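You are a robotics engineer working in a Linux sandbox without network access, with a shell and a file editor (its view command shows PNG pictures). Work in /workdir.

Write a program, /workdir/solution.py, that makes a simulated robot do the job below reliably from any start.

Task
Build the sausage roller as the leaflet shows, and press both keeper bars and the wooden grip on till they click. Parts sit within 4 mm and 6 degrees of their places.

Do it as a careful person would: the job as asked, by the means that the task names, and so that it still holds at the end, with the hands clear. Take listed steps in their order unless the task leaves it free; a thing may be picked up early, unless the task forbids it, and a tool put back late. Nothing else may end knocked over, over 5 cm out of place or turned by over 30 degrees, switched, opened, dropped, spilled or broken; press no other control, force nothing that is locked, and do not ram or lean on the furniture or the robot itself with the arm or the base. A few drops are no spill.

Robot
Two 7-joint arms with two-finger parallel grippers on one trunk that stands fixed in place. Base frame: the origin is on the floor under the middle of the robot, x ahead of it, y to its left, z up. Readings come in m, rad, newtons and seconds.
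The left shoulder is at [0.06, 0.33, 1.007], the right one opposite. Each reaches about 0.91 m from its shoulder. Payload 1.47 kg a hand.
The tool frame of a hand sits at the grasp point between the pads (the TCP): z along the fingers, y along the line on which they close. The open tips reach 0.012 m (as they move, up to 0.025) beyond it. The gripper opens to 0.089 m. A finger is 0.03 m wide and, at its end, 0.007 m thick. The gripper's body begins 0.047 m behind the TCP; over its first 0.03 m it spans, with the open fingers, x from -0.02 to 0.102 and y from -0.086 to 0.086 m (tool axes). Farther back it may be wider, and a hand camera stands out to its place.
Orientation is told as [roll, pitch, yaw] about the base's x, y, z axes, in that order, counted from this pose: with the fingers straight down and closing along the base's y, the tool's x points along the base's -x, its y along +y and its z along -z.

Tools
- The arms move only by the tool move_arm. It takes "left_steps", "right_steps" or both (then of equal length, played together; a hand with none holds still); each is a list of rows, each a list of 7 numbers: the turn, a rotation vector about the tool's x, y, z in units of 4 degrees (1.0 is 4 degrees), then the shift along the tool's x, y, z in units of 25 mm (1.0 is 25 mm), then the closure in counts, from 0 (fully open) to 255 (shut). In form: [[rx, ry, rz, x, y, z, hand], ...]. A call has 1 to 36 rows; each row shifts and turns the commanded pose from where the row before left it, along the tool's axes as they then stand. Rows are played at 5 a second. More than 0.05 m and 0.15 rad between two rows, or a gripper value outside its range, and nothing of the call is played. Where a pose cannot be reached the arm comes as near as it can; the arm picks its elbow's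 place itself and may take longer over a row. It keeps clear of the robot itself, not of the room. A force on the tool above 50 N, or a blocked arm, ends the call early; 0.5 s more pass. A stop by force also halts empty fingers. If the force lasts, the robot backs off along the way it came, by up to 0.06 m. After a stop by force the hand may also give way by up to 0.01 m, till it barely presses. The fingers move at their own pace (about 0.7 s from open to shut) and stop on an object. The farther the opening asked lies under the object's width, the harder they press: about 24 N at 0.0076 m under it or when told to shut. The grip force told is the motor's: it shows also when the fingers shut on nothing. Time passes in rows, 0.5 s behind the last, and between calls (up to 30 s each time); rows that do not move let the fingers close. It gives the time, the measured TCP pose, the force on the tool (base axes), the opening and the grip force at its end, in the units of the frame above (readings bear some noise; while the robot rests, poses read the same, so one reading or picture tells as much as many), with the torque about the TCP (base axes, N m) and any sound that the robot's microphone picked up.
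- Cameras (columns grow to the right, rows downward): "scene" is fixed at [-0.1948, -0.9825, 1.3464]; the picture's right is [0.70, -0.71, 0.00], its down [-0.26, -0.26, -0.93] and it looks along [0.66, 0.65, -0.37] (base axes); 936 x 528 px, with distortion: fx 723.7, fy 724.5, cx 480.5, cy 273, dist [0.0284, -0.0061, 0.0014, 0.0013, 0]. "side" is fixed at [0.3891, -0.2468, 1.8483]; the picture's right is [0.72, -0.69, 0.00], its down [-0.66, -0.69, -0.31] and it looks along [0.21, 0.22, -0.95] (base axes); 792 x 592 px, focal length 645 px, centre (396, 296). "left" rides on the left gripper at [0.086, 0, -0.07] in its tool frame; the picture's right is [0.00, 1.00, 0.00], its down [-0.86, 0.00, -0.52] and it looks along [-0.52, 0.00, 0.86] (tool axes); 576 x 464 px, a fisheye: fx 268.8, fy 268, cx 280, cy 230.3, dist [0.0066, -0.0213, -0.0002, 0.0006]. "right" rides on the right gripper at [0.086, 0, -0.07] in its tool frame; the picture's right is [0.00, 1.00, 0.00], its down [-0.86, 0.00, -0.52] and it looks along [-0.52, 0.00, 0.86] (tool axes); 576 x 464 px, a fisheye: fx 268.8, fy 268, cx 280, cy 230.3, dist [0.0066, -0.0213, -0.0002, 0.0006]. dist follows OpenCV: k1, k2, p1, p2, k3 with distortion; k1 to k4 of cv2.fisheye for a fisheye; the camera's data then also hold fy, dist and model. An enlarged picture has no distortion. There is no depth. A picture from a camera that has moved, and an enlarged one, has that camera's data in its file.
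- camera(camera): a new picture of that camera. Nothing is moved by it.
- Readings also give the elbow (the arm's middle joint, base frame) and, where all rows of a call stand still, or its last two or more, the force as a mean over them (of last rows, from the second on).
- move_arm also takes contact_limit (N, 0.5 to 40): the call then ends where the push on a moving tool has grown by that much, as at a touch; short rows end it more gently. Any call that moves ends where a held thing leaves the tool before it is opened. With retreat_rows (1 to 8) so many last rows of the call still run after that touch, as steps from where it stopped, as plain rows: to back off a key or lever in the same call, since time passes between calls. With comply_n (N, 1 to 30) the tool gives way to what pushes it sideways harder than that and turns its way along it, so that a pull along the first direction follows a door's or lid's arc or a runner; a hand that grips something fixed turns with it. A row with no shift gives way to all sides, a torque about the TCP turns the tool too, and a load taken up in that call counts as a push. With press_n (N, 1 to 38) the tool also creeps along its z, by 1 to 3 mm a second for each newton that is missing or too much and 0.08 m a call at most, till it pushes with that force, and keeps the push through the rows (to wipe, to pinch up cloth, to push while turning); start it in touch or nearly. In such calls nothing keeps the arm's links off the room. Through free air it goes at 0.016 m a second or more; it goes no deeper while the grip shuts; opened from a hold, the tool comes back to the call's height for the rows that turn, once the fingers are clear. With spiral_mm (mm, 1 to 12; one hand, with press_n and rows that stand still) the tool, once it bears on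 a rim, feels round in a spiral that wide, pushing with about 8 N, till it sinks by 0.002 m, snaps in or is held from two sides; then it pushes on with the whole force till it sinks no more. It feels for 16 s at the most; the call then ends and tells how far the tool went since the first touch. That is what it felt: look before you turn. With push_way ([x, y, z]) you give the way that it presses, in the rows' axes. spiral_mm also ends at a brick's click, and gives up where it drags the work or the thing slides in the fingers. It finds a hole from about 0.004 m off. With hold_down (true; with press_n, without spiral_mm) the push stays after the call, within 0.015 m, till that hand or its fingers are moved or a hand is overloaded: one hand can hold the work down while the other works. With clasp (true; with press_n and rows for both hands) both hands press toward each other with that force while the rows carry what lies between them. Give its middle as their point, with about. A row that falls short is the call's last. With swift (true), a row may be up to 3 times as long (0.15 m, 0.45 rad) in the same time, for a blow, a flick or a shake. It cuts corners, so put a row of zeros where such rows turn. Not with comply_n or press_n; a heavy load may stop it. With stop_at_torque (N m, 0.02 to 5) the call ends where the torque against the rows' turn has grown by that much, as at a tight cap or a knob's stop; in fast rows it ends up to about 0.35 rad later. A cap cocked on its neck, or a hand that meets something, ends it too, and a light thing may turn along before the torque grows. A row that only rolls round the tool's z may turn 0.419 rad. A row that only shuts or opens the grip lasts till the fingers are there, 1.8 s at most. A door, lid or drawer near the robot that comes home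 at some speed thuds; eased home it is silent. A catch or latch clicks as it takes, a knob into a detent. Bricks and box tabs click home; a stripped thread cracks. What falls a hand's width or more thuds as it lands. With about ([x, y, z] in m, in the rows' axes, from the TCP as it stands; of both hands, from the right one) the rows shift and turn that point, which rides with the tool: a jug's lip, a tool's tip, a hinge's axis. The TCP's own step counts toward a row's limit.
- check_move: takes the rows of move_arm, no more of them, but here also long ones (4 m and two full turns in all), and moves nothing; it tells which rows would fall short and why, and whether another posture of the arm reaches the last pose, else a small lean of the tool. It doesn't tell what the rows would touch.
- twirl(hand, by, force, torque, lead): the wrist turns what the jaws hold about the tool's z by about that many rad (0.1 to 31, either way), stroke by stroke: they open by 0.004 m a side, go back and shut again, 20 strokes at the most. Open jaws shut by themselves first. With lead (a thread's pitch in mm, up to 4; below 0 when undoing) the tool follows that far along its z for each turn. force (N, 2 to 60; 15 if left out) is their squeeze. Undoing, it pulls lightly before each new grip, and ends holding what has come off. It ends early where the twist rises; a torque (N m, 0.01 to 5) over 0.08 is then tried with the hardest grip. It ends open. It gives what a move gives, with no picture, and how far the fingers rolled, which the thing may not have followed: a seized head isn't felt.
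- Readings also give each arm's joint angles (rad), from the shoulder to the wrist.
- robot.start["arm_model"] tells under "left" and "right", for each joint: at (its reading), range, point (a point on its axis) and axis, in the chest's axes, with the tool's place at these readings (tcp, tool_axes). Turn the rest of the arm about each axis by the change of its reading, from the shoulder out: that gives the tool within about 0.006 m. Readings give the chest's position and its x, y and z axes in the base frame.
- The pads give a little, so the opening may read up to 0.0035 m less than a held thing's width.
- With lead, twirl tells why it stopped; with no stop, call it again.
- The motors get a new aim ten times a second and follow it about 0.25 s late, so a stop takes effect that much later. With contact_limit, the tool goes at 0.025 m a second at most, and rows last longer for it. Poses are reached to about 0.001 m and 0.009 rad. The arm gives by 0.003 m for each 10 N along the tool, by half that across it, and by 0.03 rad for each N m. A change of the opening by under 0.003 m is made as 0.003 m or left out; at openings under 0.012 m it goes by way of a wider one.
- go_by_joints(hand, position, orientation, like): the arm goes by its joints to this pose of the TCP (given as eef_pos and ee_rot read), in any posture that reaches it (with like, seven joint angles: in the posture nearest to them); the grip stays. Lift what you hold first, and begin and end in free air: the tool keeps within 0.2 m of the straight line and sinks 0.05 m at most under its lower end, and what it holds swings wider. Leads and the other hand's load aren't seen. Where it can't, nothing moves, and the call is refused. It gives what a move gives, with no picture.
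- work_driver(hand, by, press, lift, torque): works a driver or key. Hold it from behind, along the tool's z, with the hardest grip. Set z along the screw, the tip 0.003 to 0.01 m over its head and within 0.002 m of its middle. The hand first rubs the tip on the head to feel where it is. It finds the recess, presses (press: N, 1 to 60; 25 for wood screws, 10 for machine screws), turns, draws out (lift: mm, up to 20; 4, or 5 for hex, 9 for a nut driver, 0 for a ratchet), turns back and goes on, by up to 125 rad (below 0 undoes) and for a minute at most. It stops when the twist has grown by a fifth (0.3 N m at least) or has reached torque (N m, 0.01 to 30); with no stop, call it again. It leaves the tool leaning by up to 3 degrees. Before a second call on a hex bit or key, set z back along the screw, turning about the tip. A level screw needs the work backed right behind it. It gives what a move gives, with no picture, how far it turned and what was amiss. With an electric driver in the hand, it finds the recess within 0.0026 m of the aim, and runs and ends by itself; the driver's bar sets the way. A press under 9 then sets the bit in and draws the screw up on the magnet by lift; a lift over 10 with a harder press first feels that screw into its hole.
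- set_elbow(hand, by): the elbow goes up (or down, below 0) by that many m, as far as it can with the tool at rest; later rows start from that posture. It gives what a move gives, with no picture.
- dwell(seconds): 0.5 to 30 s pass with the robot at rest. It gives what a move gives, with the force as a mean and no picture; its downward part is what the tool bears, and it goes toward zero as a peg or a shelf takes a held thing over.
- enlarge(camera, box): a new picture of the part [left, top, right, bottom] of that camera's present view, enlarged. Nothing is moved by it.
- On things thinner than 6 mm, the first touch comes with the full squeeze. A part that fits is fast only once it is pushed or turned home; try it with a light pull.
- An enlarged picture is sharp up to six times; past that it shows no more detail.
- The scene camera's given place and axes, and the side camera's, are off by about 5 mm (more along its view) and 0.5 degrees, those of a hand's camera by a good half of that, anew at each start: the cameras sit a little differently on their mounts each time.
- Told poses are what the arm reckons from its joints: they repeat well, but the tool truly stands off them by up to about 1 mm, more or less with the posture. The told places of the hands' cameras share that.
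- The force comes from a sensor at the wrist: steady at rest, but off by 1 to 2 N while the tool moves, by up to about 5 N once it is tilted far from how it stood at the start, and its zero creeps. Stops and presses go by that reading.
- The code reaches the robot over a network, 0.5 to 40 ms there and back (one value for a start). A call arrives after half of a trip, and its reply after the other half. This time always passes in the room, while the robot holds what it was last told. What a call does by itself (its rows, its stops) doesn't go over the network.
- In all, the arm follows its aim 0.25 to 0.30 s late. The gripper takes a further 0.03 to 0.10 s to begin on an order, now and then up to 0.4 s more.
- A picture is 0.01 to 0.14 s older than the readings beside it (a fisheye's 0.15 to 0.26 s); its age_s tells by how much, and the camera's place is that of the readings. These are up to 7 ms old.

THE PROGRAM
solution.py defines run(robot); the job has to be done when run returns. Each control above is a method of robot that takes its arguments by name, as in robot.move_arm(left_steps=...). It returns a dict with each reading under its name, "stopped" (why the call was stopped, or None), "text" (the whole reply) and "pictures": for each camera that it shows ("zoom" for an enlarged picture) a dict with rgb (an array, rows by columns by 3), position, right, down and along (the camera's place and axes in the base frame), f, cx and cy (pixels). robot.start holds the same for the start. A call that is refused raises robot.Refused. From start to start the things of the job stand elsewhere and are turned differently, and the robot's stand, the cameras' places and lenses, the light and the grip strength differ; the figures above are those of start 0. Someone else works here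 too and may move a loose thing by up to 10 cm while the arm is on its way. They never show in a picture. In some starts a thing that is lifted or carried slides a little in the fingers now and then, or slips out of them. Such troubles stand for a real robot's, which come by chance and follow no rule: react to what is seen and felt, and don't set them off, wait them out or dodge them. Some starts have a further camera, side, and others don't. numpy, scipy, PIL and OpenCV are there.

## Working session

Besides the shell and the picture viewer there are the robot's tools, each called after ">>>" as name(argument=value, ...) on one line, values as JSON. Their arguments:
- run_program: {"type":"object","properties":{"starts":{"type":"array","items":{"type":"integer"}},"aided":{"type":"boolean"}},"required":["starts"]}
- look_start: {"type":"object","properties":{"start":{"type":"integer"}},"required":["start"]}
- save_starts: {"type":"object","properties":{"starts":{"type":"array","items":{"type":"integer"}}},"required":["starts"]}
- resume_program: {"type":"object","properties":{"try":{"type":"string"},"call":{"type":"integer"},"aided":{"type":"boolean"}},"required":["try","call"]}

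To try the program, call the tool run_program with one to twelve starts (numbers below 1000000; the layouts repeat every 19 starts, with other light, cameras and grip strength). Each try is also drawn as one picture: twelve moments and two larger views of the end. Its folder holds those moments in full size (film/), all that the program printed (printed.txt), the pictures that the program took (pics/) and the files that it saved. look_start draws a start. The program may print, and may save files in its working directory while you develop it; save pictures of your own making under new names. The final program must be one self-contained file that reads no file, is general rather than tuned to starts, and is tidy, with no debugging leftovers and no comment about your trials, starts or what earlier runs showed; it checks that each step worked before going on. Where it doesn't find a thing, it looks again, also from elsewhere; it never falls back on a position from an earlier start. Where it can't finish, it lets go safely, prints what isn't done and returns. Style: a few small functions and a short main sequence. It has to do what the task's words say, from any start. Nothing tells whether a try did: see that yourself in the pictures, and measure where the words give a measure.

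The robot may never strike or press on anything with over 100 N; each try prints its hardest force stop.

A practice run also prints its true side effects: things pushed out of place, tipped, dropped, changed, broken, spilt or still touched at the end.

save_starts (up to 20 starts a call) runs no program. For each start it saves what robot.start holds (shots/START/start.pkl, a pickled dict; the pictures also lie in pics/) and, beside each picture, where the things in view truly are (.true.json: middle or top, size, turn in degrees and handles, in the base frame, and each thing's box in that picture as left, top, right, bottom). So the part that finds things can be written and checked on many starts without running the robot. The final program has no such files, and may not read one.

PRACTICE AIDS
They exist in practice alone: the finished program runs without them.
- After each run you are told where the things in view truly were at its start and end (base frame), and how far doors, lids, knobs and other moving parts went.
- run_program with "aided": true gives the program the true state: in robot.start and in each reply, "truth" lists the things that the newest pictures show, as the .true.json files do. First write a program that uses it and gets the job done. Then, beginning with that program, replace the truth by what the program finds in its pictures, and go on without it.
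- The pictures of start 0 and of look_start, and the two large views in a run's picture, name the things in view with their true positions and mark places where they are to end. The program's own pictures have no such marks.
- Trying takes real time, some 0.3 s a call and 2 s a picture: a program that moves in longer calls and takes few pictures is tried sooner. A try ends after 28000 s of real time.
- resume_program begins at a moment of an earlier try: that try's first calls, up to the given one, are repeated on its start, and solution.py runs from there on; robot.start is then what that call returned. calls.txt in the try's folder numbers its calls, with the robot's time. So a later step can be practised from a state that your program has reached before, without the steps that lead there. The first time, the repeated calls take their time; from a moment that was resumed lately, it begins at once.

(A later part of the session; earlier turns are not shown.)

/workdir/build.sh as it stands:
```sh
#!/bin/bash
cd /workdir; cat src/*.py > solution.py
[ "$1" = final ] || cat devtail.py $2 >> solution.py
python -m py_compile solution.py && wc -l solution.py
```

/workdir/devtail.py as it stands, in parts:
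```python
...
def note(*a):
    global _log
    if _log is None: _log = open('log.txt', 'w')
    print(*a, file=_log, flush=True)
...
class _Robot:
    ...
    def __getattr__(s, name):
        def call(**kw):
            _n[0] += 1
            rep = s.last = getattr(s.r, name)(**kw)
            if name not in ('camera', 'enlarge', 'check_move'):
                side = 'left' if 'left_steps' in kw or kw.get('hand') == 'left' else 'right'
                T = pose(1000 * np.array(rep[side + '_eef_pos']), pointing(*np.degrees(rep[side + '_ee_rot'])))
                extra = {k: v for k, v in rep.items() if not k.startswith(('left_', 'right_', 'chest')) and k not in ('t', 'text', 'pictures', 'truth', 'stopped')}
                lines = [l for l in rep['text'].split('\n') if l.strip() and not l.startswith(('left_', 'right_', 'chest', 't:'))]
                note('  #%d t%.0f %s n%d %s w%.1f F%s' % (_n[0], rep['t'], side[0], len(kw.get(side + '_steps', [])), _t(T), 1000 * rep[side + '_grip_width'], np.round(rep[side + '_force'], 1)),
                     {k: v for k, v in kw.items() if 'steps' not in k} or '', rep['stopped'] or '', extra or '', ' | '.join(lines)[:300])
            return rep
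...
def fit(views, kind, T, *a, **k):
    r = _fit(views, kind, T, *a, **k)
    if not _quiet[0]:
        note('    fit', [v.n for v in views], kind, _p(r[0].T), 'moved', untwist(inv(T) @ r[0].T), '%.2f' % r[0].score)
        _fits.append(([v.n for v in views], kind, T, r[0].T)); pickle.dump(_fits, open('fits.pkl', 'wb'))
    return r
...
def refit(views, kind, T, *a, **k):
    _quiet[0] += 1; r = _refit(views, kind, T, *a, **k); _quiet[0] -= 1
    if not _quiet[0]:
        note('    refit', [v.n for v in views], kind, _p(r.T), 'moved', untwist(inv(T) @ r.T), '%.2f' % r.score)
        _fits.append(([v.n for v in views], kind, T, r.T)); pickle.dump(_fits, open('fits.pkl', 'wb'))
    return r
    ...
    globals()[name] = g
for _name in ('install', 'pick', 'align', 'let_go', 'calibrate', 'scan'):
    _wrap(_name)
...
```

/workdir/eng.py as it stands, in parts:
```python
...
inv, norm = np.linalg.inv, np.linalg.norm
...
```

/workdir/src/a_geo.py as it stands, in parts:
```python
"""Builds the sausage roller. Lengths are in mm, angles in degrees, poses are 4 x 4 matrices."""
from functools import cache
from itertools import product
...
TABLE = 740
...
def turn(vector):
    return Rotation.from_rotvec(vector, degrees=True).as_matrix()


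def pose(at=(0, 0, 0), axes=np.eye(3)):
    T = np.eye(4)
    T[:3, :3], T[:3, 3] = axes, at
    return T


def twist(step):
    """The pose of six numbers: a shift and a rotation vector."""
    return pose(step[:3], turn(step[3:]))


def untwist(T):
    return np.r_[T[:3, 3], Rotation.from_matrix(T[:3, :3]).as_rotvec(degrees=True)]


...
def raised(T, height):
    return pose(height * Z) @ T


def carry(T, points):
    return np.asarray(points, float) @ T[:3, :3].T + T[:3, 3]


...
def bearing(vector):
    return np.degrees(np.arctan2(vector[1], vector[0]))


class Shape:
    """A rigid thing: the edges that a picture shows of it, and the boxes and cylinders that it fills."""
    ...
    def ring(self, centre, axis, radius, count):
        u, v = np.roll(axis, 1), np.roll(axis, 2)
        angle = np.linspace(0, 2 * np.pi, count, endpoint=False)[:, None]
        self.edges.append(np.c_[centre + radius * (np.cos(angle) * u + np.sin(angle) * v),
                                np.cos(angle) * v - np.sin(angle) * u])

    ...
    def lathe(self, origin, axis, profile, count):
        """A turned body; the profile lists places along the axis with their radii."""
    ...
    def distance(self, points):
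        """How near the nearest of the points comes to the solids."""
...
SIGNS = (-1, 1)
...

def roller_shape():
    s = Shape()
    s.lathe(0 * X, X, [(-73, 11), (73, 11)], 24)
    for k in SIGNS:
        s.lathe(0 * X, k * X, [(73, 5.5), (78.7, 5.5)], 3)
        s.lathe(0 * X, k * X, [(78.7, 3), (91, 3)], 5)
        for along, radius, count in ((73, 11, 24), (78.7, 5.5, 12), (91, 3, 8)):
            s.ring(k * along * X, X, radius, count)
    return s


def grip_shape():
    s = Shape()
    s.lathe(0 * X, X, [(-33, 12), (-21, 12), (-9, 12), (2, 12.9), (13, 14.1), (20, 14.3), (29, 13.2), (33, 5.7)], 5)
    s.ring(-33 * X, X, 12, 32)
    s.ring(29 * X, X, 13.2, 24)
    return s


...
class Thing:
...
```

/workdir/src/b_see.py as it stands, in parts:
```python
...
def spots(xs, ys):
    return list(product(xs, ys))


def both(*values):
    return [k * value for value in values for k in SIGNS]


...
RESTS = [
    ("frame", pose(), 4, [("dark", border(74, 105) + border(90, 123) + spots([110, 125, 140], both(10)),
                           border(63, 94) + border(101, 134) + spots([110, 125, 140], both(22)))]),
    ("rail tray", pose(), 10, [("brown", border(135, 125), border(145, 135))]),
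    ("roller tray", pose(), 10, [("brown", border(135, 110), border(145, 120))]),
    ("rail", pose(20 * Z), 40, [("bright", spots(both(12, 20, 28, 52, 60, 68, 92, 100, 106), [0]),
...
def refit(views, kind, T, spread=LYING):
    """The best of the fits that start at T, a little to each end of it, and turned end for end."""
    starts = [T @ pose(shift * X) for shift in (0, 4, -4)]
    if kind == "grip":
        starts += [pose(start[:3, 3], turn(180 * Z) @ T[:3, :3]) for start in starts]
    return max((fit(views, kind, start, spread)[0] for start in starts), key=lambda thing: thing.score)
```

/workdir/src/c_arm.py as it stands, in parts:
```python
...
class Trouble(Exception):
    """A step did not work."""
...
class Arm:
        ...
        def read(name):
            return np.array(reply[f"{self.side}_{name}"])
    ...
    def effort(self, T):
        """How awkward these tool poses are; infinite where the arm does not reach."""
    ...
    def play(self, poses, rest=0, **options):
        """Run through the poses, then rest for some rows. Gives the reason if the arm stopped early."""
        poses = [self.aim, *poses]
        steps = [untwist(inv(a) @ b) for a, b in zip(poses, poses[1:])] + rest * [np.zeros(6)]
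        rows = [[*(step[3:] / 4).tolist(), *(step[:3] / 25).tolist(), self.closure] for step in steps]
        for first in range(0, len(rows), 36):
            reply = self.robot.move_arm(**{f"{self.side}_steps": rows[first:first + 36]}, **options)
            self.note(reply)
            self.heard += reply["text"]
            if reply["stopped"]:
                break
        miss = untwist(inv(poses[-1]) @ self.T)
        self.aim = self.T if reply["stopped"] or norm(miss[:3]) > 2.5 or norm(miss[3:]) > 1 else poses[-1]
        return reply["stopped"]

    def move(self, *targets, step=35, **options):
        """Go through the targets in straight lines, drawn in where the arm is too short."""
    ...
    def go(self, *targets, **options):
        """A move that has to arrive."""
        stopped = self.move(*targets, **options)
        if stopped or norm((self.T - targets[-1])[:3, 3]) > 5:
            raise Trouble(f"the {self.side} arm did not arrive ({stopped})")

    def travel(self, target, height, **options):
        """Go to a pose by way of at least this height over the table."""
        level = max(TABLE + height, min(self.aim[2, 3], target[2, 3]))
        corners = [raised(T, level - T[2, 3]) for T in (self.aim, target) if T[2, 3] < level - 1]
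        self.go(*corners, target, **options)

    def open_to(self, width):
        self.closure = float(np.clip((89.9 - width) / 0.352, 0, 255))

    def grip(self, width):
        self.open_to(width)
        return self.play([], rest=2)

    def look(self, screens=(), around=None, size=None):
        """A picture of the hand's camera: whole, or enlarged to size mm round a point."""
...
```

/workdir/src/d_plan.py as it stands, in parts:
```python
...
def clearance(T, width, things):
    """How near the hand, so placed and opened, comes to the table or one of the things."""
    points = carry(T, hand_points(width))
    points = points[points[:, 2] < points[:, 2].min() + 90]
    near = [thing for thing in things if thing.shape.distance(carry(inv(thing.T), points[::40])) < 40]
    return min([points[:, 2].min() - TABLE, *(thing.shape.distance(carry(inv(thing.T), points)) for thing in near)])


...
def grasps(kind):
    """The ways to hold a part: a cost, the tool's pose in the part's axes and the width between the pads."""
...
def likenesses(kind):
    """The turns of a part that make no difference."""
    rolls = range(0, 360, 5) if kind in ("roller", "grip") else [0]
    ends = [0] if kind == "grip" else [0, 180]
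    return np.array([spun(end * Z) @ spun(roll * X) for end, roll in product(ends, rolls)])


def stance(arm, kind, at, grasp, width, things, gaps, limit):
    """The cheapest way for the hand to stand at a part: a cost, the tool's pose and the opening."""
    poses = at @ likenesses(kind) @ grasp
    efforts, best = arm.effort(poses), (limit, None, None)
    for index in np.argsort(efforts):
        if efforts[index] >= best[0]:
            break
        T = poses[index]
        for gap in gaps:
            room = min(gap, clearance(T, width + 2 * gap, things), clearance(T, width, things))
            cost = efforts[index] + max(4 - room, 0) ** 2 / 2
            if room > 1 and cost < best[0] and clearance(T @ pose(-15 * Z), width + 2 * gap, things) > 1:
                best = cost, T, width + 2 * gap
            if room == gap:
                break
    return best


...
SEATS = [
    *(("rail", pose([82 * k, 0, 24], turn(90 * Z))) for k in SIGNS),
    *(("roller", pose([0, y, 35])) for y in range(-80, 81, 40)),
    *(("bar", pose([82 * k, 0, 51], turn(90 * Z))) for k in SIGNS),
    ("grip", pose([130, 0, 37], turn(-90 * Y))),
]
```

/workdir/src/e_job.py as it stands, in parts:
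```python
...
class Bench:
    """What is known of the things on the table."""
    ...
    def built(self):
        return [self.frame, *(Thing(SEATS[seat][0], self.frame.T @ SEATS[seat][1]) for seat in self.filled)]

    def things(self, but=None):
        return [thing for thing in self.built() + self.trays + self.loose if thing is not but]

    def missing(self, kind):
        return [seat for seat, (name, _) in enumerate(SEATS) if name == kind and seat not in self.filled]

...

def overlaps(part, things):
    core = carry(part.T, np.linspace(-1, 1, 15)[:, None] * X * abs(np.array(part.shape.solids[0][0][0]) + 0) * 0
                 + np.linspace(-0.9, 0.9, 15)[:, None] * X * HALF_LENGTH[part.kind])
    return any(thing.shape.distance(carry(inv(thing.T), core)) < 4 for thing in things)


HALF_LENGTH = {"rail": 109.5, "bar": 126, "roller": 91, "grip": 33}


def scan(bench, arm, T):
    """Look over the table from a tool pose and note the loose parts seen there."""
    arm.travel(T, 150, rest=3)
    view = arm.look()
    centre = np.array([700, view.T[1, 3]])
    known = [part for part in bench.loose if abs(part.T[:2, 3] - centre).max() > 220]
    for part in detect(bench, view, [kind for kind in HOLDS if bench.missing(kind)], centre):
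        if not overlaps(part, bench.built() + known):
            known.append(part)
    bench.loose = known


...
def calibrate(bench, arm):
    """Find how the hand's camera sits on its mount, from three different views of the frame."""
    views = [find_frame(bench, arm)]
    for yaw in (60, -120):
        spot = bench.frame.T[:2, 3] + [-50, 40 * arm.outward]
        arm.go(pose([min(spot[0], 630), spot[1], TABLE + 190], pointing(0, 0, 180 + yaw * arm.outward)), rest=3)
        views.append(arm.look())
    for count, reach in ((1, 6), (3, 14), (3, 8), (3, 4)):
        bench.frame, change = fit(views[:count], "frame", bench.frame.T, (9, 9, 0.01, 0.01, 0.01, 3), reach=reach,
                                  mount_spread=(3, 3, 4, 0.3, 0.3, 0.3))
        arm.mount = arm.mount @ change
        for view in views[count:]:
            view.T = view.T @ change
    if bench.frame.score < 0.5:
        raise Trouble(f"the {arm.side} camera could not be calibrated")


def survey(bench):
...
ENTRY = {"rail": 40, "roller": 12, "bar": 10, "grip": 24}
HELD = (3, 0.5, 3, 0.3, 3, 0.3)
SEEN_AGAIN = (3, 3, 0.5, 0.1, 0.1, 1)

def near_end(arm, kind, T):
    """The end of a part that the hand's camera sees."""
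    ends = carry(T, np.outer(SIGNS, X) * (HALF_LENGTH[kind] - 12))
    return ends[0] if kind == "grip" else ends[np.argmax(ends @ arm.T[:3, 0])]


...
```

View /workdir/tmp/m.png

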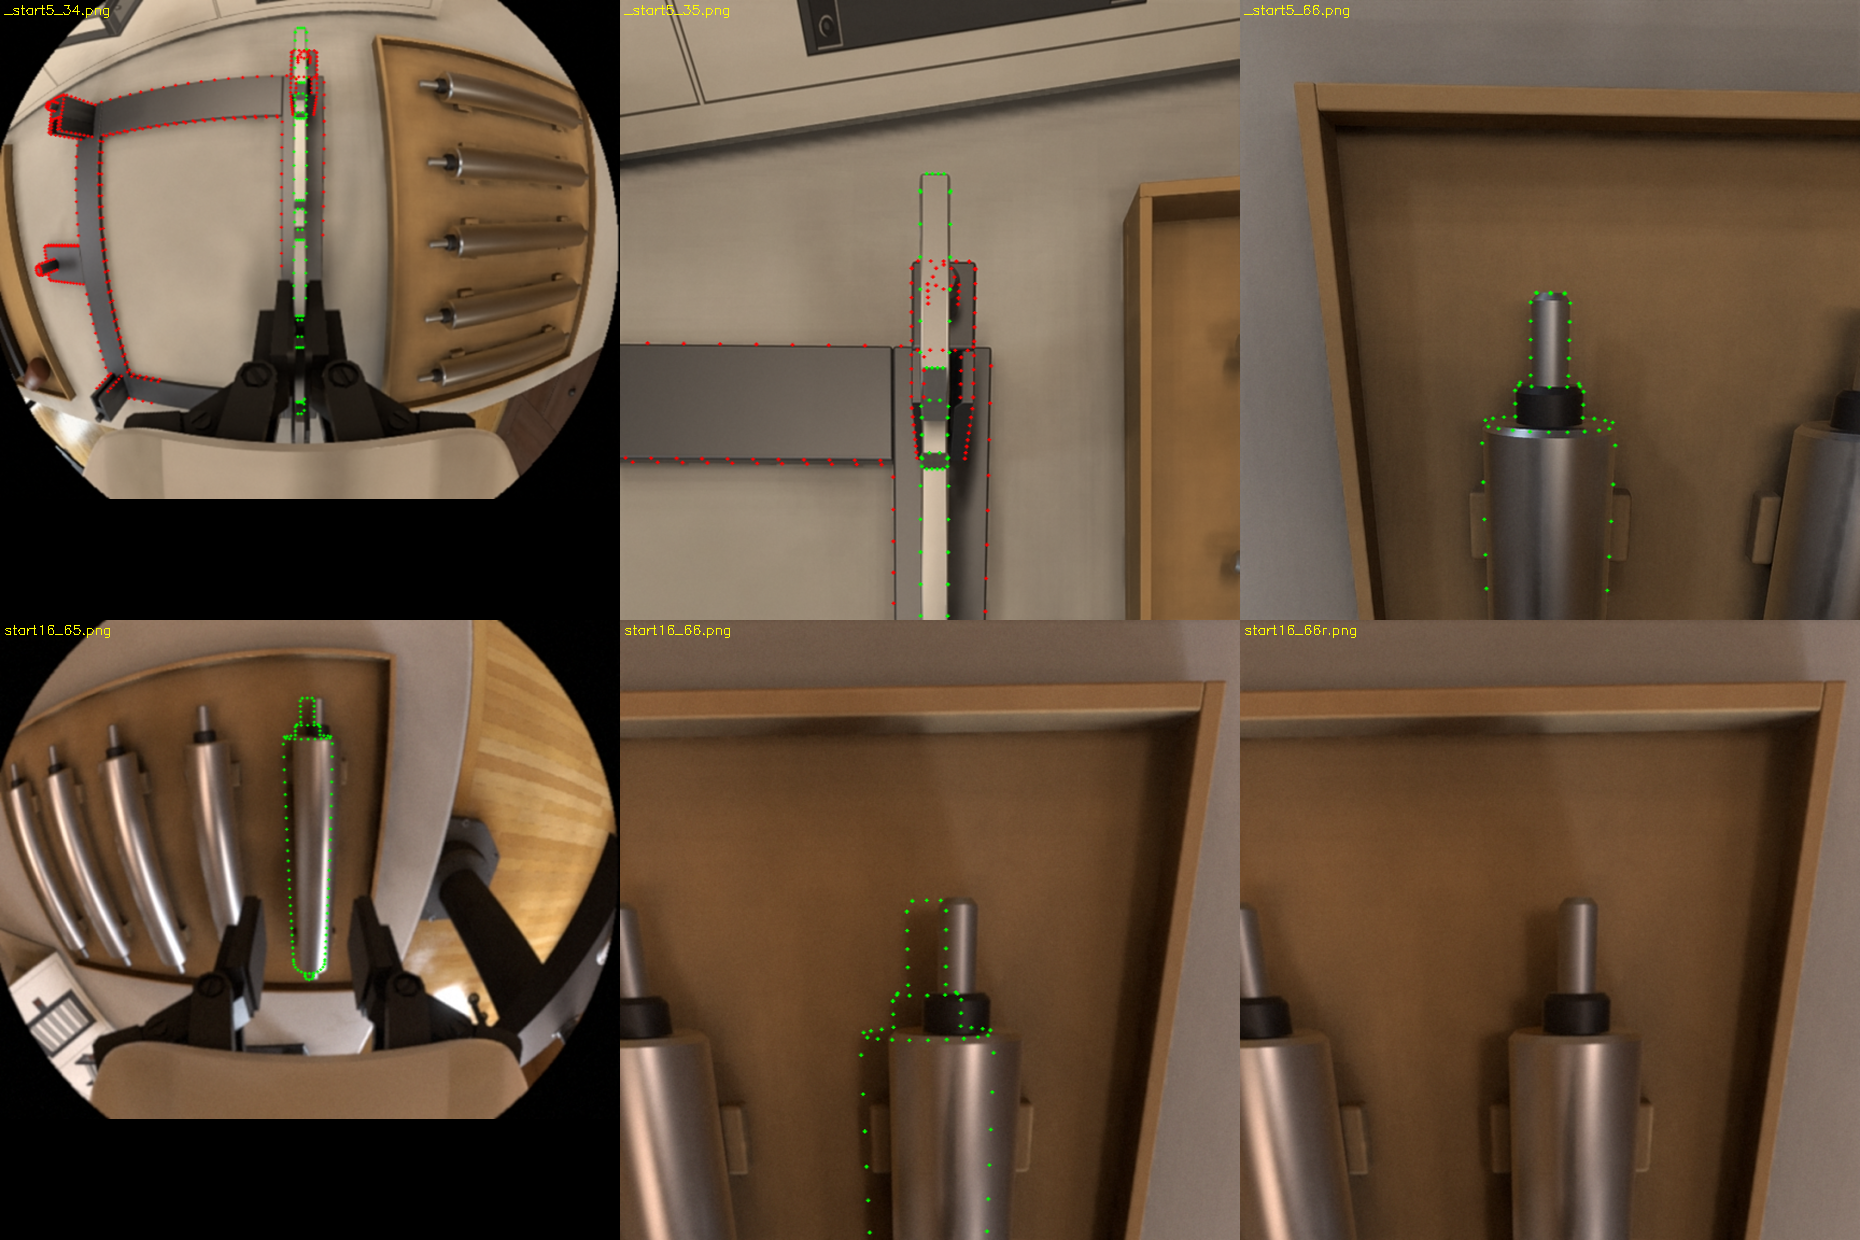

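```bash
cd /workdir && python - <<'E'
import re
def sub(f,a,b,new):
    s=open(f).read(); i=s.index(a); j=s.index(b,i) if b else len(s); open(f,'w').write(s[:i]+new+s[j:])
def rep(f,a,b):
    s=open(f).read(); assert a in s,a; open(f,'w').write(s.replace(a,b))
open('ed.py','w').write('''def sub(f,a,b,new):
    f='/workdir/'+f; s=open(f).read(); i=s.index(a); j=s.index(b,i+1) if b else len(s); open(f,'w').write(s[:i]+new+s[j:])
def rep(f,a,b):
    f='/workdir/'+f; s=open(f).read(); assert s.count(a)==1,(s.count(a),a); open(f,'w').write(s.replace(a,b))
''')
sub('src/a_geo.py','def roller_shape','def grip_shape','''def roller_shape():
    s = Shape()
    s.lathe(0 * X, X, [(-72, 11), (72, 11)], 24)
    for k in SIGNS:
        s.lathe(0 * X, k * X, [(73, 5.5), (78, 5.5)], 5)
        s.lathe(0 * X, k * X, [(79, 3), (90, 3)], 8)
        for along, radius, count in ((73, 10, 24), (78.8, 4.7, 12), (91, 2.2, 8)):
            s.ring(k * along * X, X, radius, count)
    return s


''')
rep('src/b_see.py','''    starts = [T @ pose(shift * X) for shift in (0, 4, -4)]''','''    starts = [pose([*shift, 0]) @ T for shift in spots((0, 4, -4), (0, 4, -4))]''')
rep('src/b_see.py','at T, a little to each end of it, and turned end for end','at T and a little to each side of it')
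rep('src/c_arm.py','''        miss = untwist(inv(poses[-1]) @ self.T)
        self.aim = self.T if reply["stopped"] or norm(miss[:3]) > 2.5 or norm(miss[3:]) > 1 else poses[-1]
''','''        self.aim = self.T if reply["stopped"] else poses[-1] @ twist(untwist(inv(poses[-1]) @ self.T) / 2)
''')
rep('src/c_arm.py','''    def travel(self''','''    def settle(self, target, points, within=0.5):
        """Go to a pose and trim it till these points of the held thing stand plumb with their places."""
        for attempt in range(6):
            self.go(target, step=10, rest=2)
            if norm((carry(self.T, points) - carry(target, points))[:, :2], axis=1).max() < within + 0.1 * attempt:
                break

    def travel(self''')
sub('src/d_plan.py','def stance','SEATS = ','''def stance(poses, efforts, width, things, gaps, limit):
    """The cheapest of these tool poses at a part that has room: its cost, the pose and the opening."""
    best = limit, None, None
    for index in np.argsort(efforts)[:12]:
        T = poses[index]
        if efforts[index] >= best[0]:
            break
        if (shut := clearance(T, width, things)) > 1:
            for gap in gaps:
                room = min(gap, shut, clearance(T, width + 2 * gap, things))
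                cost = efforts[index] + max(4 - room, 0) ** 2 / 2
                if room > 1 and cost < best[0] and clearance(T @ pose(-15 * Z), width + 2 * gap, things) > 1:
                    best = cost, T, width + 2 * gap
                if room == min(gap, shut):
                    break
    return best


Transfer = namedtuple("Transfer", "cost arm take opening give release width")


def plan_transfer(arms, part, goal, things, limit=20):
    """The cheapest way to bring a part to a goal in one grasp, if there is one."""
    best = None
    for (cost, grasp, width), arm in product(grasps(part.kind), arms):
        takes, gives = (T @ likenesses(part.kind) @ grasp for T in (part.T, goal))
        taking, giving = arm.effort(takes), arm.effort(gives)
        take = stance(takes, taking, width, things, (8, 5, 3), limit - cost - giving.min())
        if take[1] is not None:
            give = stance(gives, giving, width, things, (4, 2.5), limit - cost - take[0])
            if give[1] is not None:
                best = Transfer(cost + take[0] + give[0], arm, *take[1:], *give[1:], width)
                limit = best.cost - 0.3
    return best


''')
rep('src/a_geo.py','from functools','from collections import namedtuple\nfrom functools')
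sub('src/e_job.py','def overlaps','def scan','''def overlaps(part, things):
    core = carry(part.T, np.outer(np.linspace(-0.9, 0.9, 15), X) * HALF_LENGTH[part.kind])
    return any(thing.shape.distance(carry(inv(thing.T), core)) < 4 for thing in things)


HALF_LENGTH = {"rail": 109.5, "bar": 126, "roller": 91, "grip": 33}


''')
rep('src/e_job.py','''    for count, reach in ((1, 6)''','''    bench.frame.T = pose([*bench.frame.T[:2, 3], TABLE], turn(bearing(bench.frame.T[:, 0]) * Z))
    for count, reach in ((1, 6)''')
rep('src/e_job.py','''    for yaw in (60, -120):''','''    for yaw in (-120, 60):''')
sub('src/e_job.py','def near_end',None,'''def ends(kind):
    return np.outer(SIGNS, X) * HALF_LENGTH[kind]


def close_views(arm, kind, T, screens):
    """Two pictures of a part at the hand: a whole one, and an enlarged one of the end that faces the camera."""
    points = carry(T, 0.88 * ends(kind))
    spot = T[:3, 3] if kind == "grip" else points[np.argmax(points @ arm.T[:3, 0])]
    return [arm.look(screens), arm.look(screens, spot, 100 if kind == "grip" else 80)]


def pick(bench, part, goal, plan):
    """Take a part up for a goal, after a close look at it. Gives the plan as it then stands."""
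    arm = plan.arm
    for _ in range(3):
        arm.open_to(plan.opening)
        arm.travel(plan.take @ pose(-45 * Z), 110, rest=3)
        seen = refit(close_views(arm, part.kind, part.T, bench.things(part)), part.kind, part.T)
        if seen.score < 0.45:
            raise Trouble(f"a {part.kind} is not where it was seen")
        part.T, before = seen.T, plan.take
        plan = plan_transfer([arm], part, goal, bench.things(part))
        if plan is None:
            raise Trouble(f"a {part.kind} cannot be grasped")
        if norm(untwist(inv(before) @ plan.take)) < 20:
            break
    arm.open_to(plan.opening)
    arm.settle(plan.take @ pose(-30 * Z), [25 * Z], 0.8)
    arm.go(plan.take, step=4, contact_limit=6, rest=1)
    arm.grip(max(plan.width - 9, 0))
    if abs(arm.width - plan.width) > 3.5:
        raise Trouble(f"the grasp missed a {part.kind}")
    bench.loose.remove(part)
    return plan


def carry_to(arm, target):
    arm.go(raised(arm.aim, 25), step=8)
    arm.travel(target, 110, rest=3)


def align(bench, arm, kind, held, place):
    """Bring the held part to a place in the frame's axes, by sight. Gives its pose in the hand."""
    for attempt in range(4):
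        views = close_views(arm, kind, arm.T @ held, [])
        part = fit(views, kind, arm.T @ held, HELD, arm.T[:3, :3])[0]
        for view in views:
            view.screens += [(thing.shape, thing.T) for thing in [part, *bench.built()[1:]]]
        frame = fit(views, "frame", bench.frame.T, SEEN_AGAIN)[0]
        if min(part.score, frame.score) < 0.4:
            raise Trouble(f"the {kind} or its seat is not where it should be")
        bench.frame, held = frame, inv(arm.T) @ part.T
        miss = norm((carry(part.T, ends(kind)) - carry(frame.T @ place, ends(kind)))[:, :2], axis=1).max()
        note("miss", miss, untwist(inv(frame.T @ place) @ part.T))
        if miss > 0.6 or not attempt:
            arm.settle(frame.T @ place @ inv(held), carry(held, ends(kind)))
        if attempt and miss < 1.5:
            break
    return held


def ease(arm, *targets, limit=6):
    """Move slowly till something is touched. Gives how far above the last target the hand is."""
    arm.move(*targets, step=2.5, contact_limit=limit, rest=1)
    return (arm.T - targets[-1])[2, 3]


def slanted(end, back, height, angle):
    """A rail's pose against its seat, with the foot of one end drawn back and raised, and the other end higher."""
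    foot = np.array([109.5 * end, 0, -20])
    return pose(foot + [-back * end, 0, height], turn(angle * end * Y)) @ pose(-foot)


def enter_rail(bench, arm, held, seat, overshoot):
    """One end goes into its slot first and up against the post; then the other end has room."""
    end = np.sign(held[0, 0])
    held = align(bench, arm, "rail", held, seat @ slanted(end, 3, 46, 3))
    start = arm.aim @ held @ inv(slanted(end, 3, 46, 3))
    stages = [(3, 35, 3), (-overshoot, 35, 3), (-overshoot, 35, 1.5), (-overshoot, 35, 0), (0.4, 30, 0), (0.4, 1, 0)]
    return ease(arm, *(start @ slanted(end, *stage) @ inv(held) for stage in stages))


def let_go(arm, opening):
    arm.grip(opening)
    arm.go(arm.aim @ pose(-45 * Z), step=10, rest=3)


def lay_down(bench, part, spot):
    plan = plan_transfer(bench.arms, part, spot, bench.things(part))
    plan = pick(bench, part, spot, plan)
    carry_to(plan.arm, raised(plan.give, 25))
    ease(plan.arm, raised(plan.give, 0.5))
    let_go(plan.arm, plan.opening)
    scan(bench, plan.arm, plan.arm.home)


def better_spot(bench, part, goal):
    """A free place to lay a part down, from which one grasp takes it to the goal."""
    rest = next(rest for kind, rest, *_ in RESTS if kind == part.kind)
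    others = bench.things(part)
    for tray in sorted(bench.trays, key=lambda tray: norm((tray.T - part.T)[:3, 3])):
        for x, y in spots((0, -40, 40), (0, *both(40))):
            for yaw in (180, 150, 210):
                spot = Thing(part.kind, pose(carry(tray.T, [x, y, 4]), turn(yaw * Z)) @ rest)
                if plan_transfer(bench.arms, spot, goal, others, 8) and plan_transfer(bench.arms, part, spot.T, others):
                    return spot.T
    raise Trouble(f"there is no way to bring a {part.kind} to its seat")


def install(bench, kind):
    hand = bench.arms[kind == "roller"]
    index = max(bench.missing(kind), key=lambda seat: norm(((bench.frame.T @ SEATS[seat][1])[:3, 3] - hand.shoulder)))
    goal = bench.frame.T @ SEATS[index][1]
    for _ in range(3):
        parts = sorted((part for part in bench.loose if part.kind == kind), key=lambda part: -part.score)
        parts = sorted(parts[:len(bench.missing(kind))], key=lambda part: part.T[0, 3])
        for part in parts:
            if plan := plan_transfer(bench.arms, part, goal, bench.things(part)):
                break
        if plan:
            break
        lay_down(bench, parts[0], better_spot(bench, parts[0], goal))
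    arm = plan.arm
    plan = pick(bench, part, goal, plan)
    held = inv(arm.T) @ part.T
    options = goal @ likenesses(kind)
    seat = inv(bench.frame.T) @ options[np.argmin(norm((options - plan.give @ held)[:, :3, :3], axis=(1, 2)))]
    carry_to(arm, raised(plan.give, ENTRY[kind] + 14))
    for attempt in range(4):
        if kind == "rail":
            short = enter_rail(bench, arm, held, seat, 0.2 + 0.3 * attempt)
        else:
            held = align(bench, arm, kind, held, raised(seat, ENTRY[kind] + 5))
            short = ease(arm, raised(arm.aim, -ENTRY[kind] - 4.5))
        note("short", short)
        if short < ENTRY[kind] - 4 - 30 * (kind == "rail"):
            break
        arm.go(raised(arm.aim, ENTRY[kind] + 8 - short), step=5, rest=3)
    if kind in ("bar", "grip"):
        for _ in range(25):
            arm.move(raised(arm.aim, -1), rest=2)
            if arm.force[2] > 30:
                break
    let_go(arm, plan.release)
    bench.filled.append(index)
    views = close_views(arm, kind, goal, [])
    fit(views, kind, bench.frame.T @ seat, (2, 2, 2, 0.5, 0.5, 0.5))
    fit(views, "frame", bench.frame.T, SEEN_AGAIN)
    if not bench.missing(kind):
        arm.travel(arm.home, 150)


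def run(robot):
    bench = Bench(robot)
    survey(bench)
    for kind, _ in SEATS:
        install(bench, kind)
    for arm in bench.arms:
        arm.travel(arm.home, 150)
''')
rep('devtail.py',"""extra = {k: v for k, v in rep.items() if not k.startswith(('left_', 'right_', 'chest')) and""","""extra = {k: v for k, v in rep.items() if not k.startswith(('left', 'right', 'chest', 'stopped')) and""")
rep('devtail.py',"""not l.startswith(('left_', 'right_', 'chest', 't:'))]""","""not l.startswith(('left', 'right', 'chest', 't:', 'stopped'))]""")
rep('devtail.py',"""{k: v for k, v in kw.items() if 'steps' not in k} or '', rep['stopped'] or ''""","""' '.join(k[:5] + str(v) for k, v in kw.items() if 'steps' not in k), (rep['stopped'] or '').replace("the force on the tool changed by as much as was asked; the commanded pose now lies on the row's line, as far along as the tool got", 'TOUCH')""")
rep('devtail.py',"'calibrate', 'scan')","'calibrate', 'scan', 'lay_down')")
E
./build.sh dev
```

```text
1009 solution.py
```

>>> run_program(starts=[3,5,16], aided=true)

```text
start 3: the program ran to its end; ended at 387 s after 289 calls; force stops 0; side effects: none; picture: runs/010_start3/film.png
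truly, at the start (base frame, m): sausage roller frame middle [0.66, -0.001, 0.767], turned 4.0 degrees; notched side rail middle [0.663, 0.425, 0.764], turned 4.0 degrees; notched side rail middle [0.666, 0.38, 0.764], turned 4.0 degrees; steel roller middle [0.558, -0.327, 0.755], turned -94.0 degrees; steel roller middle [0.61, -0.331, 0.755], turned -94.0 degrees; steel roller middle [0.662, -0.335, 0.755], turned -94.0 degrees; steel roller middle [0.714, -0.339, 0.755], turned -94.0 degrees; steel roller middle [0.765, -0.342, 0.755], turned -94.0 degrees; black keeper bar middle [0.669, 0.335, 0.751], turned -86.0 degrees; black keeper bar middle [0.672, 0.29, 0.751], turned -86.0 degrees; wooden roller grip middle [0.577, 0.229, 0.758], turned 27.0 degrees
truly, at the end (base frame, m): sausage roller frame middle [0.659, -0.001, 0.767], turned 5.0 degrees; notched side rail middle [0.726, 0.005, 0.765], turned -80.0 degrees; notched side rail middle [0.524, -0.01, 0.745], turned -86.0 degrees; steel roller middle [0.63, 0.076, 0.763], turned -175.0 degrees; steel roller middle [0.636, 0.039, 0.763], turned -177.0 degrees; steel roller middle [0.637, 0.001, 0.762], turned -177.0 degrees; steel roller middle [0.64, -0.041, 0.756], turned -178.0 degrees; steel roller middle [0.644, -0.067, 0.754], turned -176.0 degrees; black keeper bar middle [0.715, 0.004, 0.792], turned -175.0 degrees; black keeper bar middle [0.672, 0.289, 0.751], turned -86.0 degrees; wooden roller grip middle [0.577, 0.228, 0.758], turned 71.0 degrees; sausage roller leaflet middle [0.927, -0.058, 0.873], turned -92.0 degrees; roller tray middle [0.667, -0.337, 0.747], turned -92.0 degrees; roller rail tray middle [0.67, 0.331, 0.751], turned -86.0 degrees
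EXC Trouble('the left arm did not arrive (None)')
calls 289 cpu 36

start 5: the program ran to its end; ended at 82 s after 30 calls; force stops 0; side effects: none; picture: runs/010_start5/film.png
truly, at the start (base frame, m): sausage roller frame middle [0.714, 0.001, 0.767], turned 84.0 degrees; notched side rail middle [0.701, 0.389, 0.764], turned 4.0 degrees; notched side rail middle [0.704, 0.344, 0.764], turned 4.0 degrees; steel roller middle [0.607, -0.276, 0.755], turned -92.0 degrees; steel roller middle [0.659, -0.277, 0.755], turned -92.0 degrees; steel roller middle [0.711, -0.279, 0.755], turned -92.0 degrees; steel roller middle [0.763, -0.281, 0.755], turned -92.0 degrees; steel roller middle [0.815, -0.283, 0.755], turned -92.0 degrees; black keeper bar middle [0.707, 0.299, 0.751], turned -86.0 degrees; black keeper bar middle [0.71, 0.254, 0.751], turned -86.0 degrees; wooden roller grip middle [0.605, 0.206, 0.758], turned 33.0 degrees
truly, at the end (base frame, m): sausage roller frame middle [0.714, 0.001, 0.767], turned 84.0 degrees; notched side rail middle [0.707, 0.04, 0.769], turned -16.0 degrees; notched side rail middle [0.704, 0.345, 0.764], turned 4.0 degrees; steel roller middle [0.607, -0.276, 0.755], turned -92.0 degrees; steel roller middle [0.659, -0.277, 0.755], turned -92.0 degrees; steel roller middle [0.711, -0.279, 0.755], turned -92.0 degrees; steel roller middle [0.763, -0.281, 0.755], turned -92.0 degrees; steel roller middle [0.815, -0.283, 0.755], turned -92.0 degrees; black keeper bar middle [0.707, 0.299, 0.751], turned -86.0 degrees; black keeper bar middle [0.71, 0.255, 0.751], turned -86.0 degrees; wooden roller grip middle [0.604, 0.206, 0.758], turned 33.0 degrees; roller tray middle [0.711, -0.279,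 0.747], turned -92.0 degrees; sausage roller leaflet middle [0.975, -0.015, 0.873], turned -88.0 degrees; roller rail tray middle [0.707, 0.297, 0.751], turned -86.0 degrees
EXC Trouble('the left arm did not arrive (stopped in row 16 (left hand): the held thing left the tool; the commanded pose is now the measured one)')
calls 30 cpu 20

start 16: the program ran to its end; ended at 234 s after 139 calls; force stops 0; side effects: none; picture: runs/010_start16/film.png
truly, at the start (base frame, m): sausage roller frame middle [0.663, -0.089, 0.767], turned -76.0 degrees; notched side rail middle [0.67, 0.326, 0.764], turned -4.0 degrees; notched side rail middle [0.667, 0.281, 0.764], turned -4.0 degrees; steel roller middle [0.561, -0.432, 0.755], turned -87.0 degrees; steel roller middle [0.613, -0.429, 0.755], turned -87.0 degrees; steel roller middle [0.664, -0.427, 0.755], turned -87.0 degrees; steel roller middle [0.716, -0.424, 0.755], turned -87.0 degrees; steel roller middle [0.768, -0.421, 0.755], turned -87.0 degrees; black keeper bar middle [0.664, 0.236, 0.751], turned -94.0 degrees; black keeper bar middle [0.661, 0.192, 0.751], turned -94.0 degrees; wooden roller grip middle [0.622, 0.151, 0.757], turned 83.0 degrees; roller tray middle [0.665, -0.427, 0.747], turned -87.0 degrees; roller rail tray middle [0.664, 0.233, 0.751], turned -94.0 degrees
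truly, at the end (base frame, m): sausage roller frame middle [0.664, -0.089, 0.767], turned -76.0 degrees; notched side rail middle [0.637, 0.015, 0.765], turned 14.0 degrees; notched side rail middle [0.678, -0.144, 0.765], turned 14.0 degrees; steel roller middle [0.734, -0.043, 0.776], turned 104.0 degrees; steel roller middle [0.696, -0.054, 0.776], turned 104.0 degrees; steel roller middle [0.657, -0.064, 0.776], turned 104.0 degrees; steel roller middle [0.716, -0.424, 0.755], turned -87.0 degrees; steel roller middle [0.768, -0.421, 0.755], turned -87.0 degrees; black keeper bar middle [0.664, 0.237, 0.751], turned -94.0 degrees; black keeper bar middle [0.661, 0.192, 0.751], turned -94.0 degrees; wooden roller grip middle [0.622, 0.152, 0.757], turned 83.0 degrees; roller tray middle [0.665, -0.427, 0.747], turned -87.0 degrees; roller rail tray middle [0.664, 0.234, 0.751], turned -94.0 degrees; sausage roller leaflet middle [0.93, -0.1, 0.873], turned -90.0 degrees
EXC Trouble('a roller is not where it was seen')
calls 139 cpu 27
```

```bash
cd /workdir; tail -22 runs/010_start5/log.txt | head -8 | cut -c1-200; echo; awk '/INSTALL rail/{c++} c>=1' runs/010_start3/log.txt | head -75 | grep -v "fit \[" | cut -c1-170
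```

```text
Traceback (most recent call last):
  File "solution.py", line 1006, in run
    try: _run(_Robot(robot))
         ~~~~^^^^^^^^^^^^^^^
  File "solution.py", line 934, in run
    install(bench, kind)
    ~~~~~~~^^^^^^^^^^^^^
  File "solution.py", line 999, in g

INSTALL rail #22
PICK rail(663.8,423.8,764.0|0.0,0.0,3.7) #22
  #23 t71 l n9 (640.0,421.5,824.2|0.1,20.0,-176.2) w19.6 F[-0.2  0.   0.2]    
  #26 t73 l n4 (644.3,422.4,811.0|0.1,20.0,-176.2) w19.6 F[-0.2  0.1  0.3]    
  #27 t76 l n9 (654.8,423.0,781.9|0.1,20.0,-176.2) w19.6 F[-0.3  0.   0.3] conta6   
  #28 t77 l n2 (654.9,423.1,781.9|0.1,20.0,-176.2) w4.0 F[0.  0.2 0.5]    
  #29 t78 l n4 (654.9,423.2,807.1|0.1,20.0,-176.3) w4.0 F[-0.1  0.1 -0.8]    
  #30 t82 l n18 (715.1,12.1,835.8|0.0,20.3,95.4) w4.0 F[ 0.2  0.  -0.9]    
ALIGN rail #30
miss 3.0159066134507078 [ 2.25 -1.06  2.52  0.34 -2.76 -0.31]
  #33 t83 l n3 (716.2,13.5,834.0|0.1,17.5,95.5) w4.0 F[ 0.3 -0.1 -0.8]    
  #34 t84 l n3 (716.2,13.5,833.6|0.6,17.3,96.2) w4.0 F[ 0.1  0.  -0.9]    
  #35 t86 l n3 (716.1,13.5,834.3|0.1,17.5,95.5) w4.0 F[ 0.3  0.  -0.9]    
miss 0.899616666115117 [-0.42 -0.24  1.3   0.42  0.15 -0.31]
  #38 t87 l n3 (716.3,13.7,833.0|0.8,17.7,96.2) w4.0 F[ 0.4 -0.1 -0.9]    
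  #39 t88 l n3 (716.3,13.7,833.0|0.8,17.7,96.2) w4.0 F[ 0.3 -0.1 -1. ]    
  #40 t89 l n3 (716.1,13.7,832.8|0.1,17.4,96.0) w4.0 F[ 0.3 -0.1 -1. ]    
  #41 t90 l n3 (715.8,12.7,832.3|0.3,17.9,95.6) w4.0 F[ 0.3  0.  -0.8]    
  #42 t92 l n3 (717.1,13.2,832.8|0.8,17.6,96.3) w4.0 F[ 0.3  0.  -0.9]    
  #43 t93 l n3 (716.8,13.2,833.7|0.5,17.7,95.8) w4.0 F[ 0.3  0.  -0.9]    
  #44 t97 l n27 (716.4,12.0,806.7|0.4,21.1,95.3) w4.0 F[ 1.1 -0.7 -1.2] conta6 stopped in row 18 (left hand): TOUCH  
short 24.536120152748936
  #45 t99 l n8 (716.7,12.9,831.7|0.6,20.4,95.8) w4.0 F[ 0.9 -0.2 -1.1]    
ALIGN rail #45
miss 1.879404603167069 [ 0.47 -1.02  1.18  0.09 -2.41 -0.39]
  #48 t100 l n3 (718.1,13.1,832.3|0.6,17.9,96.7) w4.0 F[ 0.8  0.3 -0.7]    
  #49 t102 l n3 (717.4,12.7,831.0|0.6,17.9,96.2) w4.0 F[ 0.4  0.  -1. ]    
miss 0.5976411744233256 [-0.3   0.36  0.65  0.35 -0.11  0.09]
  #52 t106 l n27 (717.6,11.8,803.2|0.9,21.8,96.3) w4.0 F[0.3 0.4 0.7] conta6 stopped in row 20 (left hand): TOUCH  
short 23.378148998229904
  #53 t108 l n8 (716.9,12.2,828.1|1.0,21.0,96.3) w4.0 F[ 0.9  0.1 -0.8]    
ALIGN rail #53
miss 2.836418571259707 [ 2.68 -1.39 -5.54  0.03 -6.33 -0.11]
  #56 t110 l n3 (717.7,12.6,834.2|0.8,14.2,96.2) w4.0 F[ 0.4  0.3 -0.9]    
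  #57 t111 l n3 (717.7,12.6,834.3|0.8,14.2,96.2) w4.0 F[ 0.4  0.2 -0.9]    
  #58 t112 l n3 (718.7,12.4,835.0|1.1,14.7,96.3) w4.0 F[ 0.4  0.1 -1. ]    
miss 0.9464563825736838 [0.32 0.43 0.35 0.17 0.08 0.24]
  #61 t113 l n3 (717.6,12.8,834.7|1.1,14.7,96.3) w4.0 F[ 0.4 -0.1 -0.9]    
  #62 t114 l n3 (718.7,12.4,834.5|1.0,14.7,96.3) w4.0 F[ 0.3  0.  -1. ]    
  #63 t116 l n3 (718.5,13.4,834.9|1.3,14.8,96.1) w4.0 F[ 0.4  0.1 -1.1]    
  #64 t117 l n3 (718.4,13.2,834.8|1.3,14.8,96.1) w4.0 F[ 0.3  0.  -0.9]    
  #65 t121 l n27 (717.6,12.4,809.2|1.4,18.2,96.2) w4.0 F[ 0.2 -0.8 -1.1] conta6 stopped in row 18 (left hand): TOUCH  
short 25.57990479677244
  #66 t123 l n8 (717.4,12.7,832.2|1.2,17.7,96.2) w4.0 F[ 0.2  0.  -1.1]    
ALIGN rail #66
miss 1.8731994663835063 [ 0.05 -1.74  0.81 -0.03 -3.28  0.03]
  #69 t124 l n3 (719.6,11.9,832.8|1.2,14.1,95.9) w4.0 F[ 0.5  0.1 -0.9]    
  #70 t126 l n3 (719.5,12.6,831.6|1.2,14.2,95.9) w4.0 F[ 0.4  0.1 -1. ]    
  #71 t127 l n3 (719.5,12.6,831.6|1.2,14.2,96.0) w4.0 F[ 0.4  0.1 -0.9]    
  #72 t128 l n3 (719.2,11.4,831.8|1.4,14.6,96.5) w4.0 F[ 0.4  0.2 -0.8]    
  #73 t129 l n3 (719.3,12.2,832.4|0.9,14.8,95.9) w4.0 F[ 0.5  0.1 -0.6]    
miss 0.5578963735488508 [-0.32  0.35  0.95  0.42 -1.22  0.08]
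  #76 t131 l n27 (719.4,10.9,823.5|0.9,14.5,96.0) w4.0 F[ 0.2 -0.2  0.4] conta6 stopped in row 8 (left hand): TOUCH  
short 42.47288549262203
  #77 t133 l n5 (719.4,11.3,828.9|0.9,14.5,96.0) w4.0 F[ 0.4  0.1 -1. ]    
LET_GO 12 #77
  #78 t134 l n2 (719.4,11.2,828.9|0.9,14.5,96.0) w12.0 F[0.4 0.1 0. ]    
  #79 t136 l n8 (718.8,22.8,872.7|0.9,14.5,96.0) w12.0 F[ 0.2  0.1 -0.1]    
```

```bash
cd /workdir && grep -n "short\|miss\|TROUBLE\|INSTALL\|stopped" runs/010_start16/log.txt | cut -c1-150;  grep "refit\|detect 22" runs/010_start16/log.txt | tail -6| cut -c1-250
```

```text
31:INSTALL rail #22
43:miss 2.8824269705675087 [ 1.62  1.52  2.17 -0.34 -3.09 -0.47]
47:miss 0.4670671031490794 [ 0.31  0.21 -0.14 -0.07 -0.12  0.07]
49:short 0.09878538555881278
55:INSTALL rail #40
68:miss 1.0787584809420336 [-0.05  0.31  1.64 -0.18  2.96  0.4 ]
75:miss 1.0800409498880148 [-0.33 -0.29  0.4  -0.43  0.06  0.38]
78:short 0.07303724891585262
85:INSTALL roller #64
98:miss 0.7044167790027285 [ 0.28 -1.63 11.84 -0.    2.29  0.32]
105:miss 1.8637731582082253 [-0.37  1.66 -0.75 -0.04 -0.22  0.17]
111:miss 0.9339440470211021 [-0.72 -0.4   0.07  0.26  0.35 -0.07]
114:short 1.1299217757563156
120:INSTALL roller #92
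132:miss 2.8396855999336674 [ 2.16 -0.47 10.42 -0.17 -0.18  0.28]
138:miss 0.6903296585542716 [-0.13  0.04  0.28 -0.13  0.2  -0.35]
142:short 0.42923420206511764
148:INSTALL roller #114
160:miss 0.766324162357653 [-0.52 -2.42 11.34 -0.05  1.14  0.11]
165:miss 0.6217305975448494 [-0.43 -0.08 -0.78 -0.22 -0.29 -0.2 ]
170:short 0.6665685203265639
176:INSTALL roller #136
180:TROUBLE a roller is not where it was seen
    refit [24, 25] rail (666.4,281.4,763.8|-0.0,0.0,-3.4) moved [-1.56  0.09 -0.25  0.01  0.04 -0.09] 0.81
    refit [42, 43] rail (669.6,326.6,763.6|-0.0,-0.0,176.6) moved [ 0.8  -0.12 -0.3  -0.02 -0.03 -0.2 ] 0.77
    refit [66, 67] roller (561.4,-431.2,755.0|-0.0,0.0,-87.3) moved [ 0.88  1.37 -0.03 -0.    0.04 -0.08] 0.61
    refit [94, 95] roller (613.4,-428.8,755.0|-0.0,0.0,-87.3) moved [ 1.22  0.42 -0.05 -0.    0.03 -0.52] 0.61
    refit [116, 117] roller (665.3,-425.9,755.1|0.0,0.0,-87.2) moved [ 0.6   0.18  0.02 -0.    0.04 -0.16] 0.61
    refit [138, 139] roller (718.2,-422.6,755.0|0.0,-0.0,-84.0) moved [ 0.28 -3.45  0.02  0.   -0.    0.12] 0.44
```

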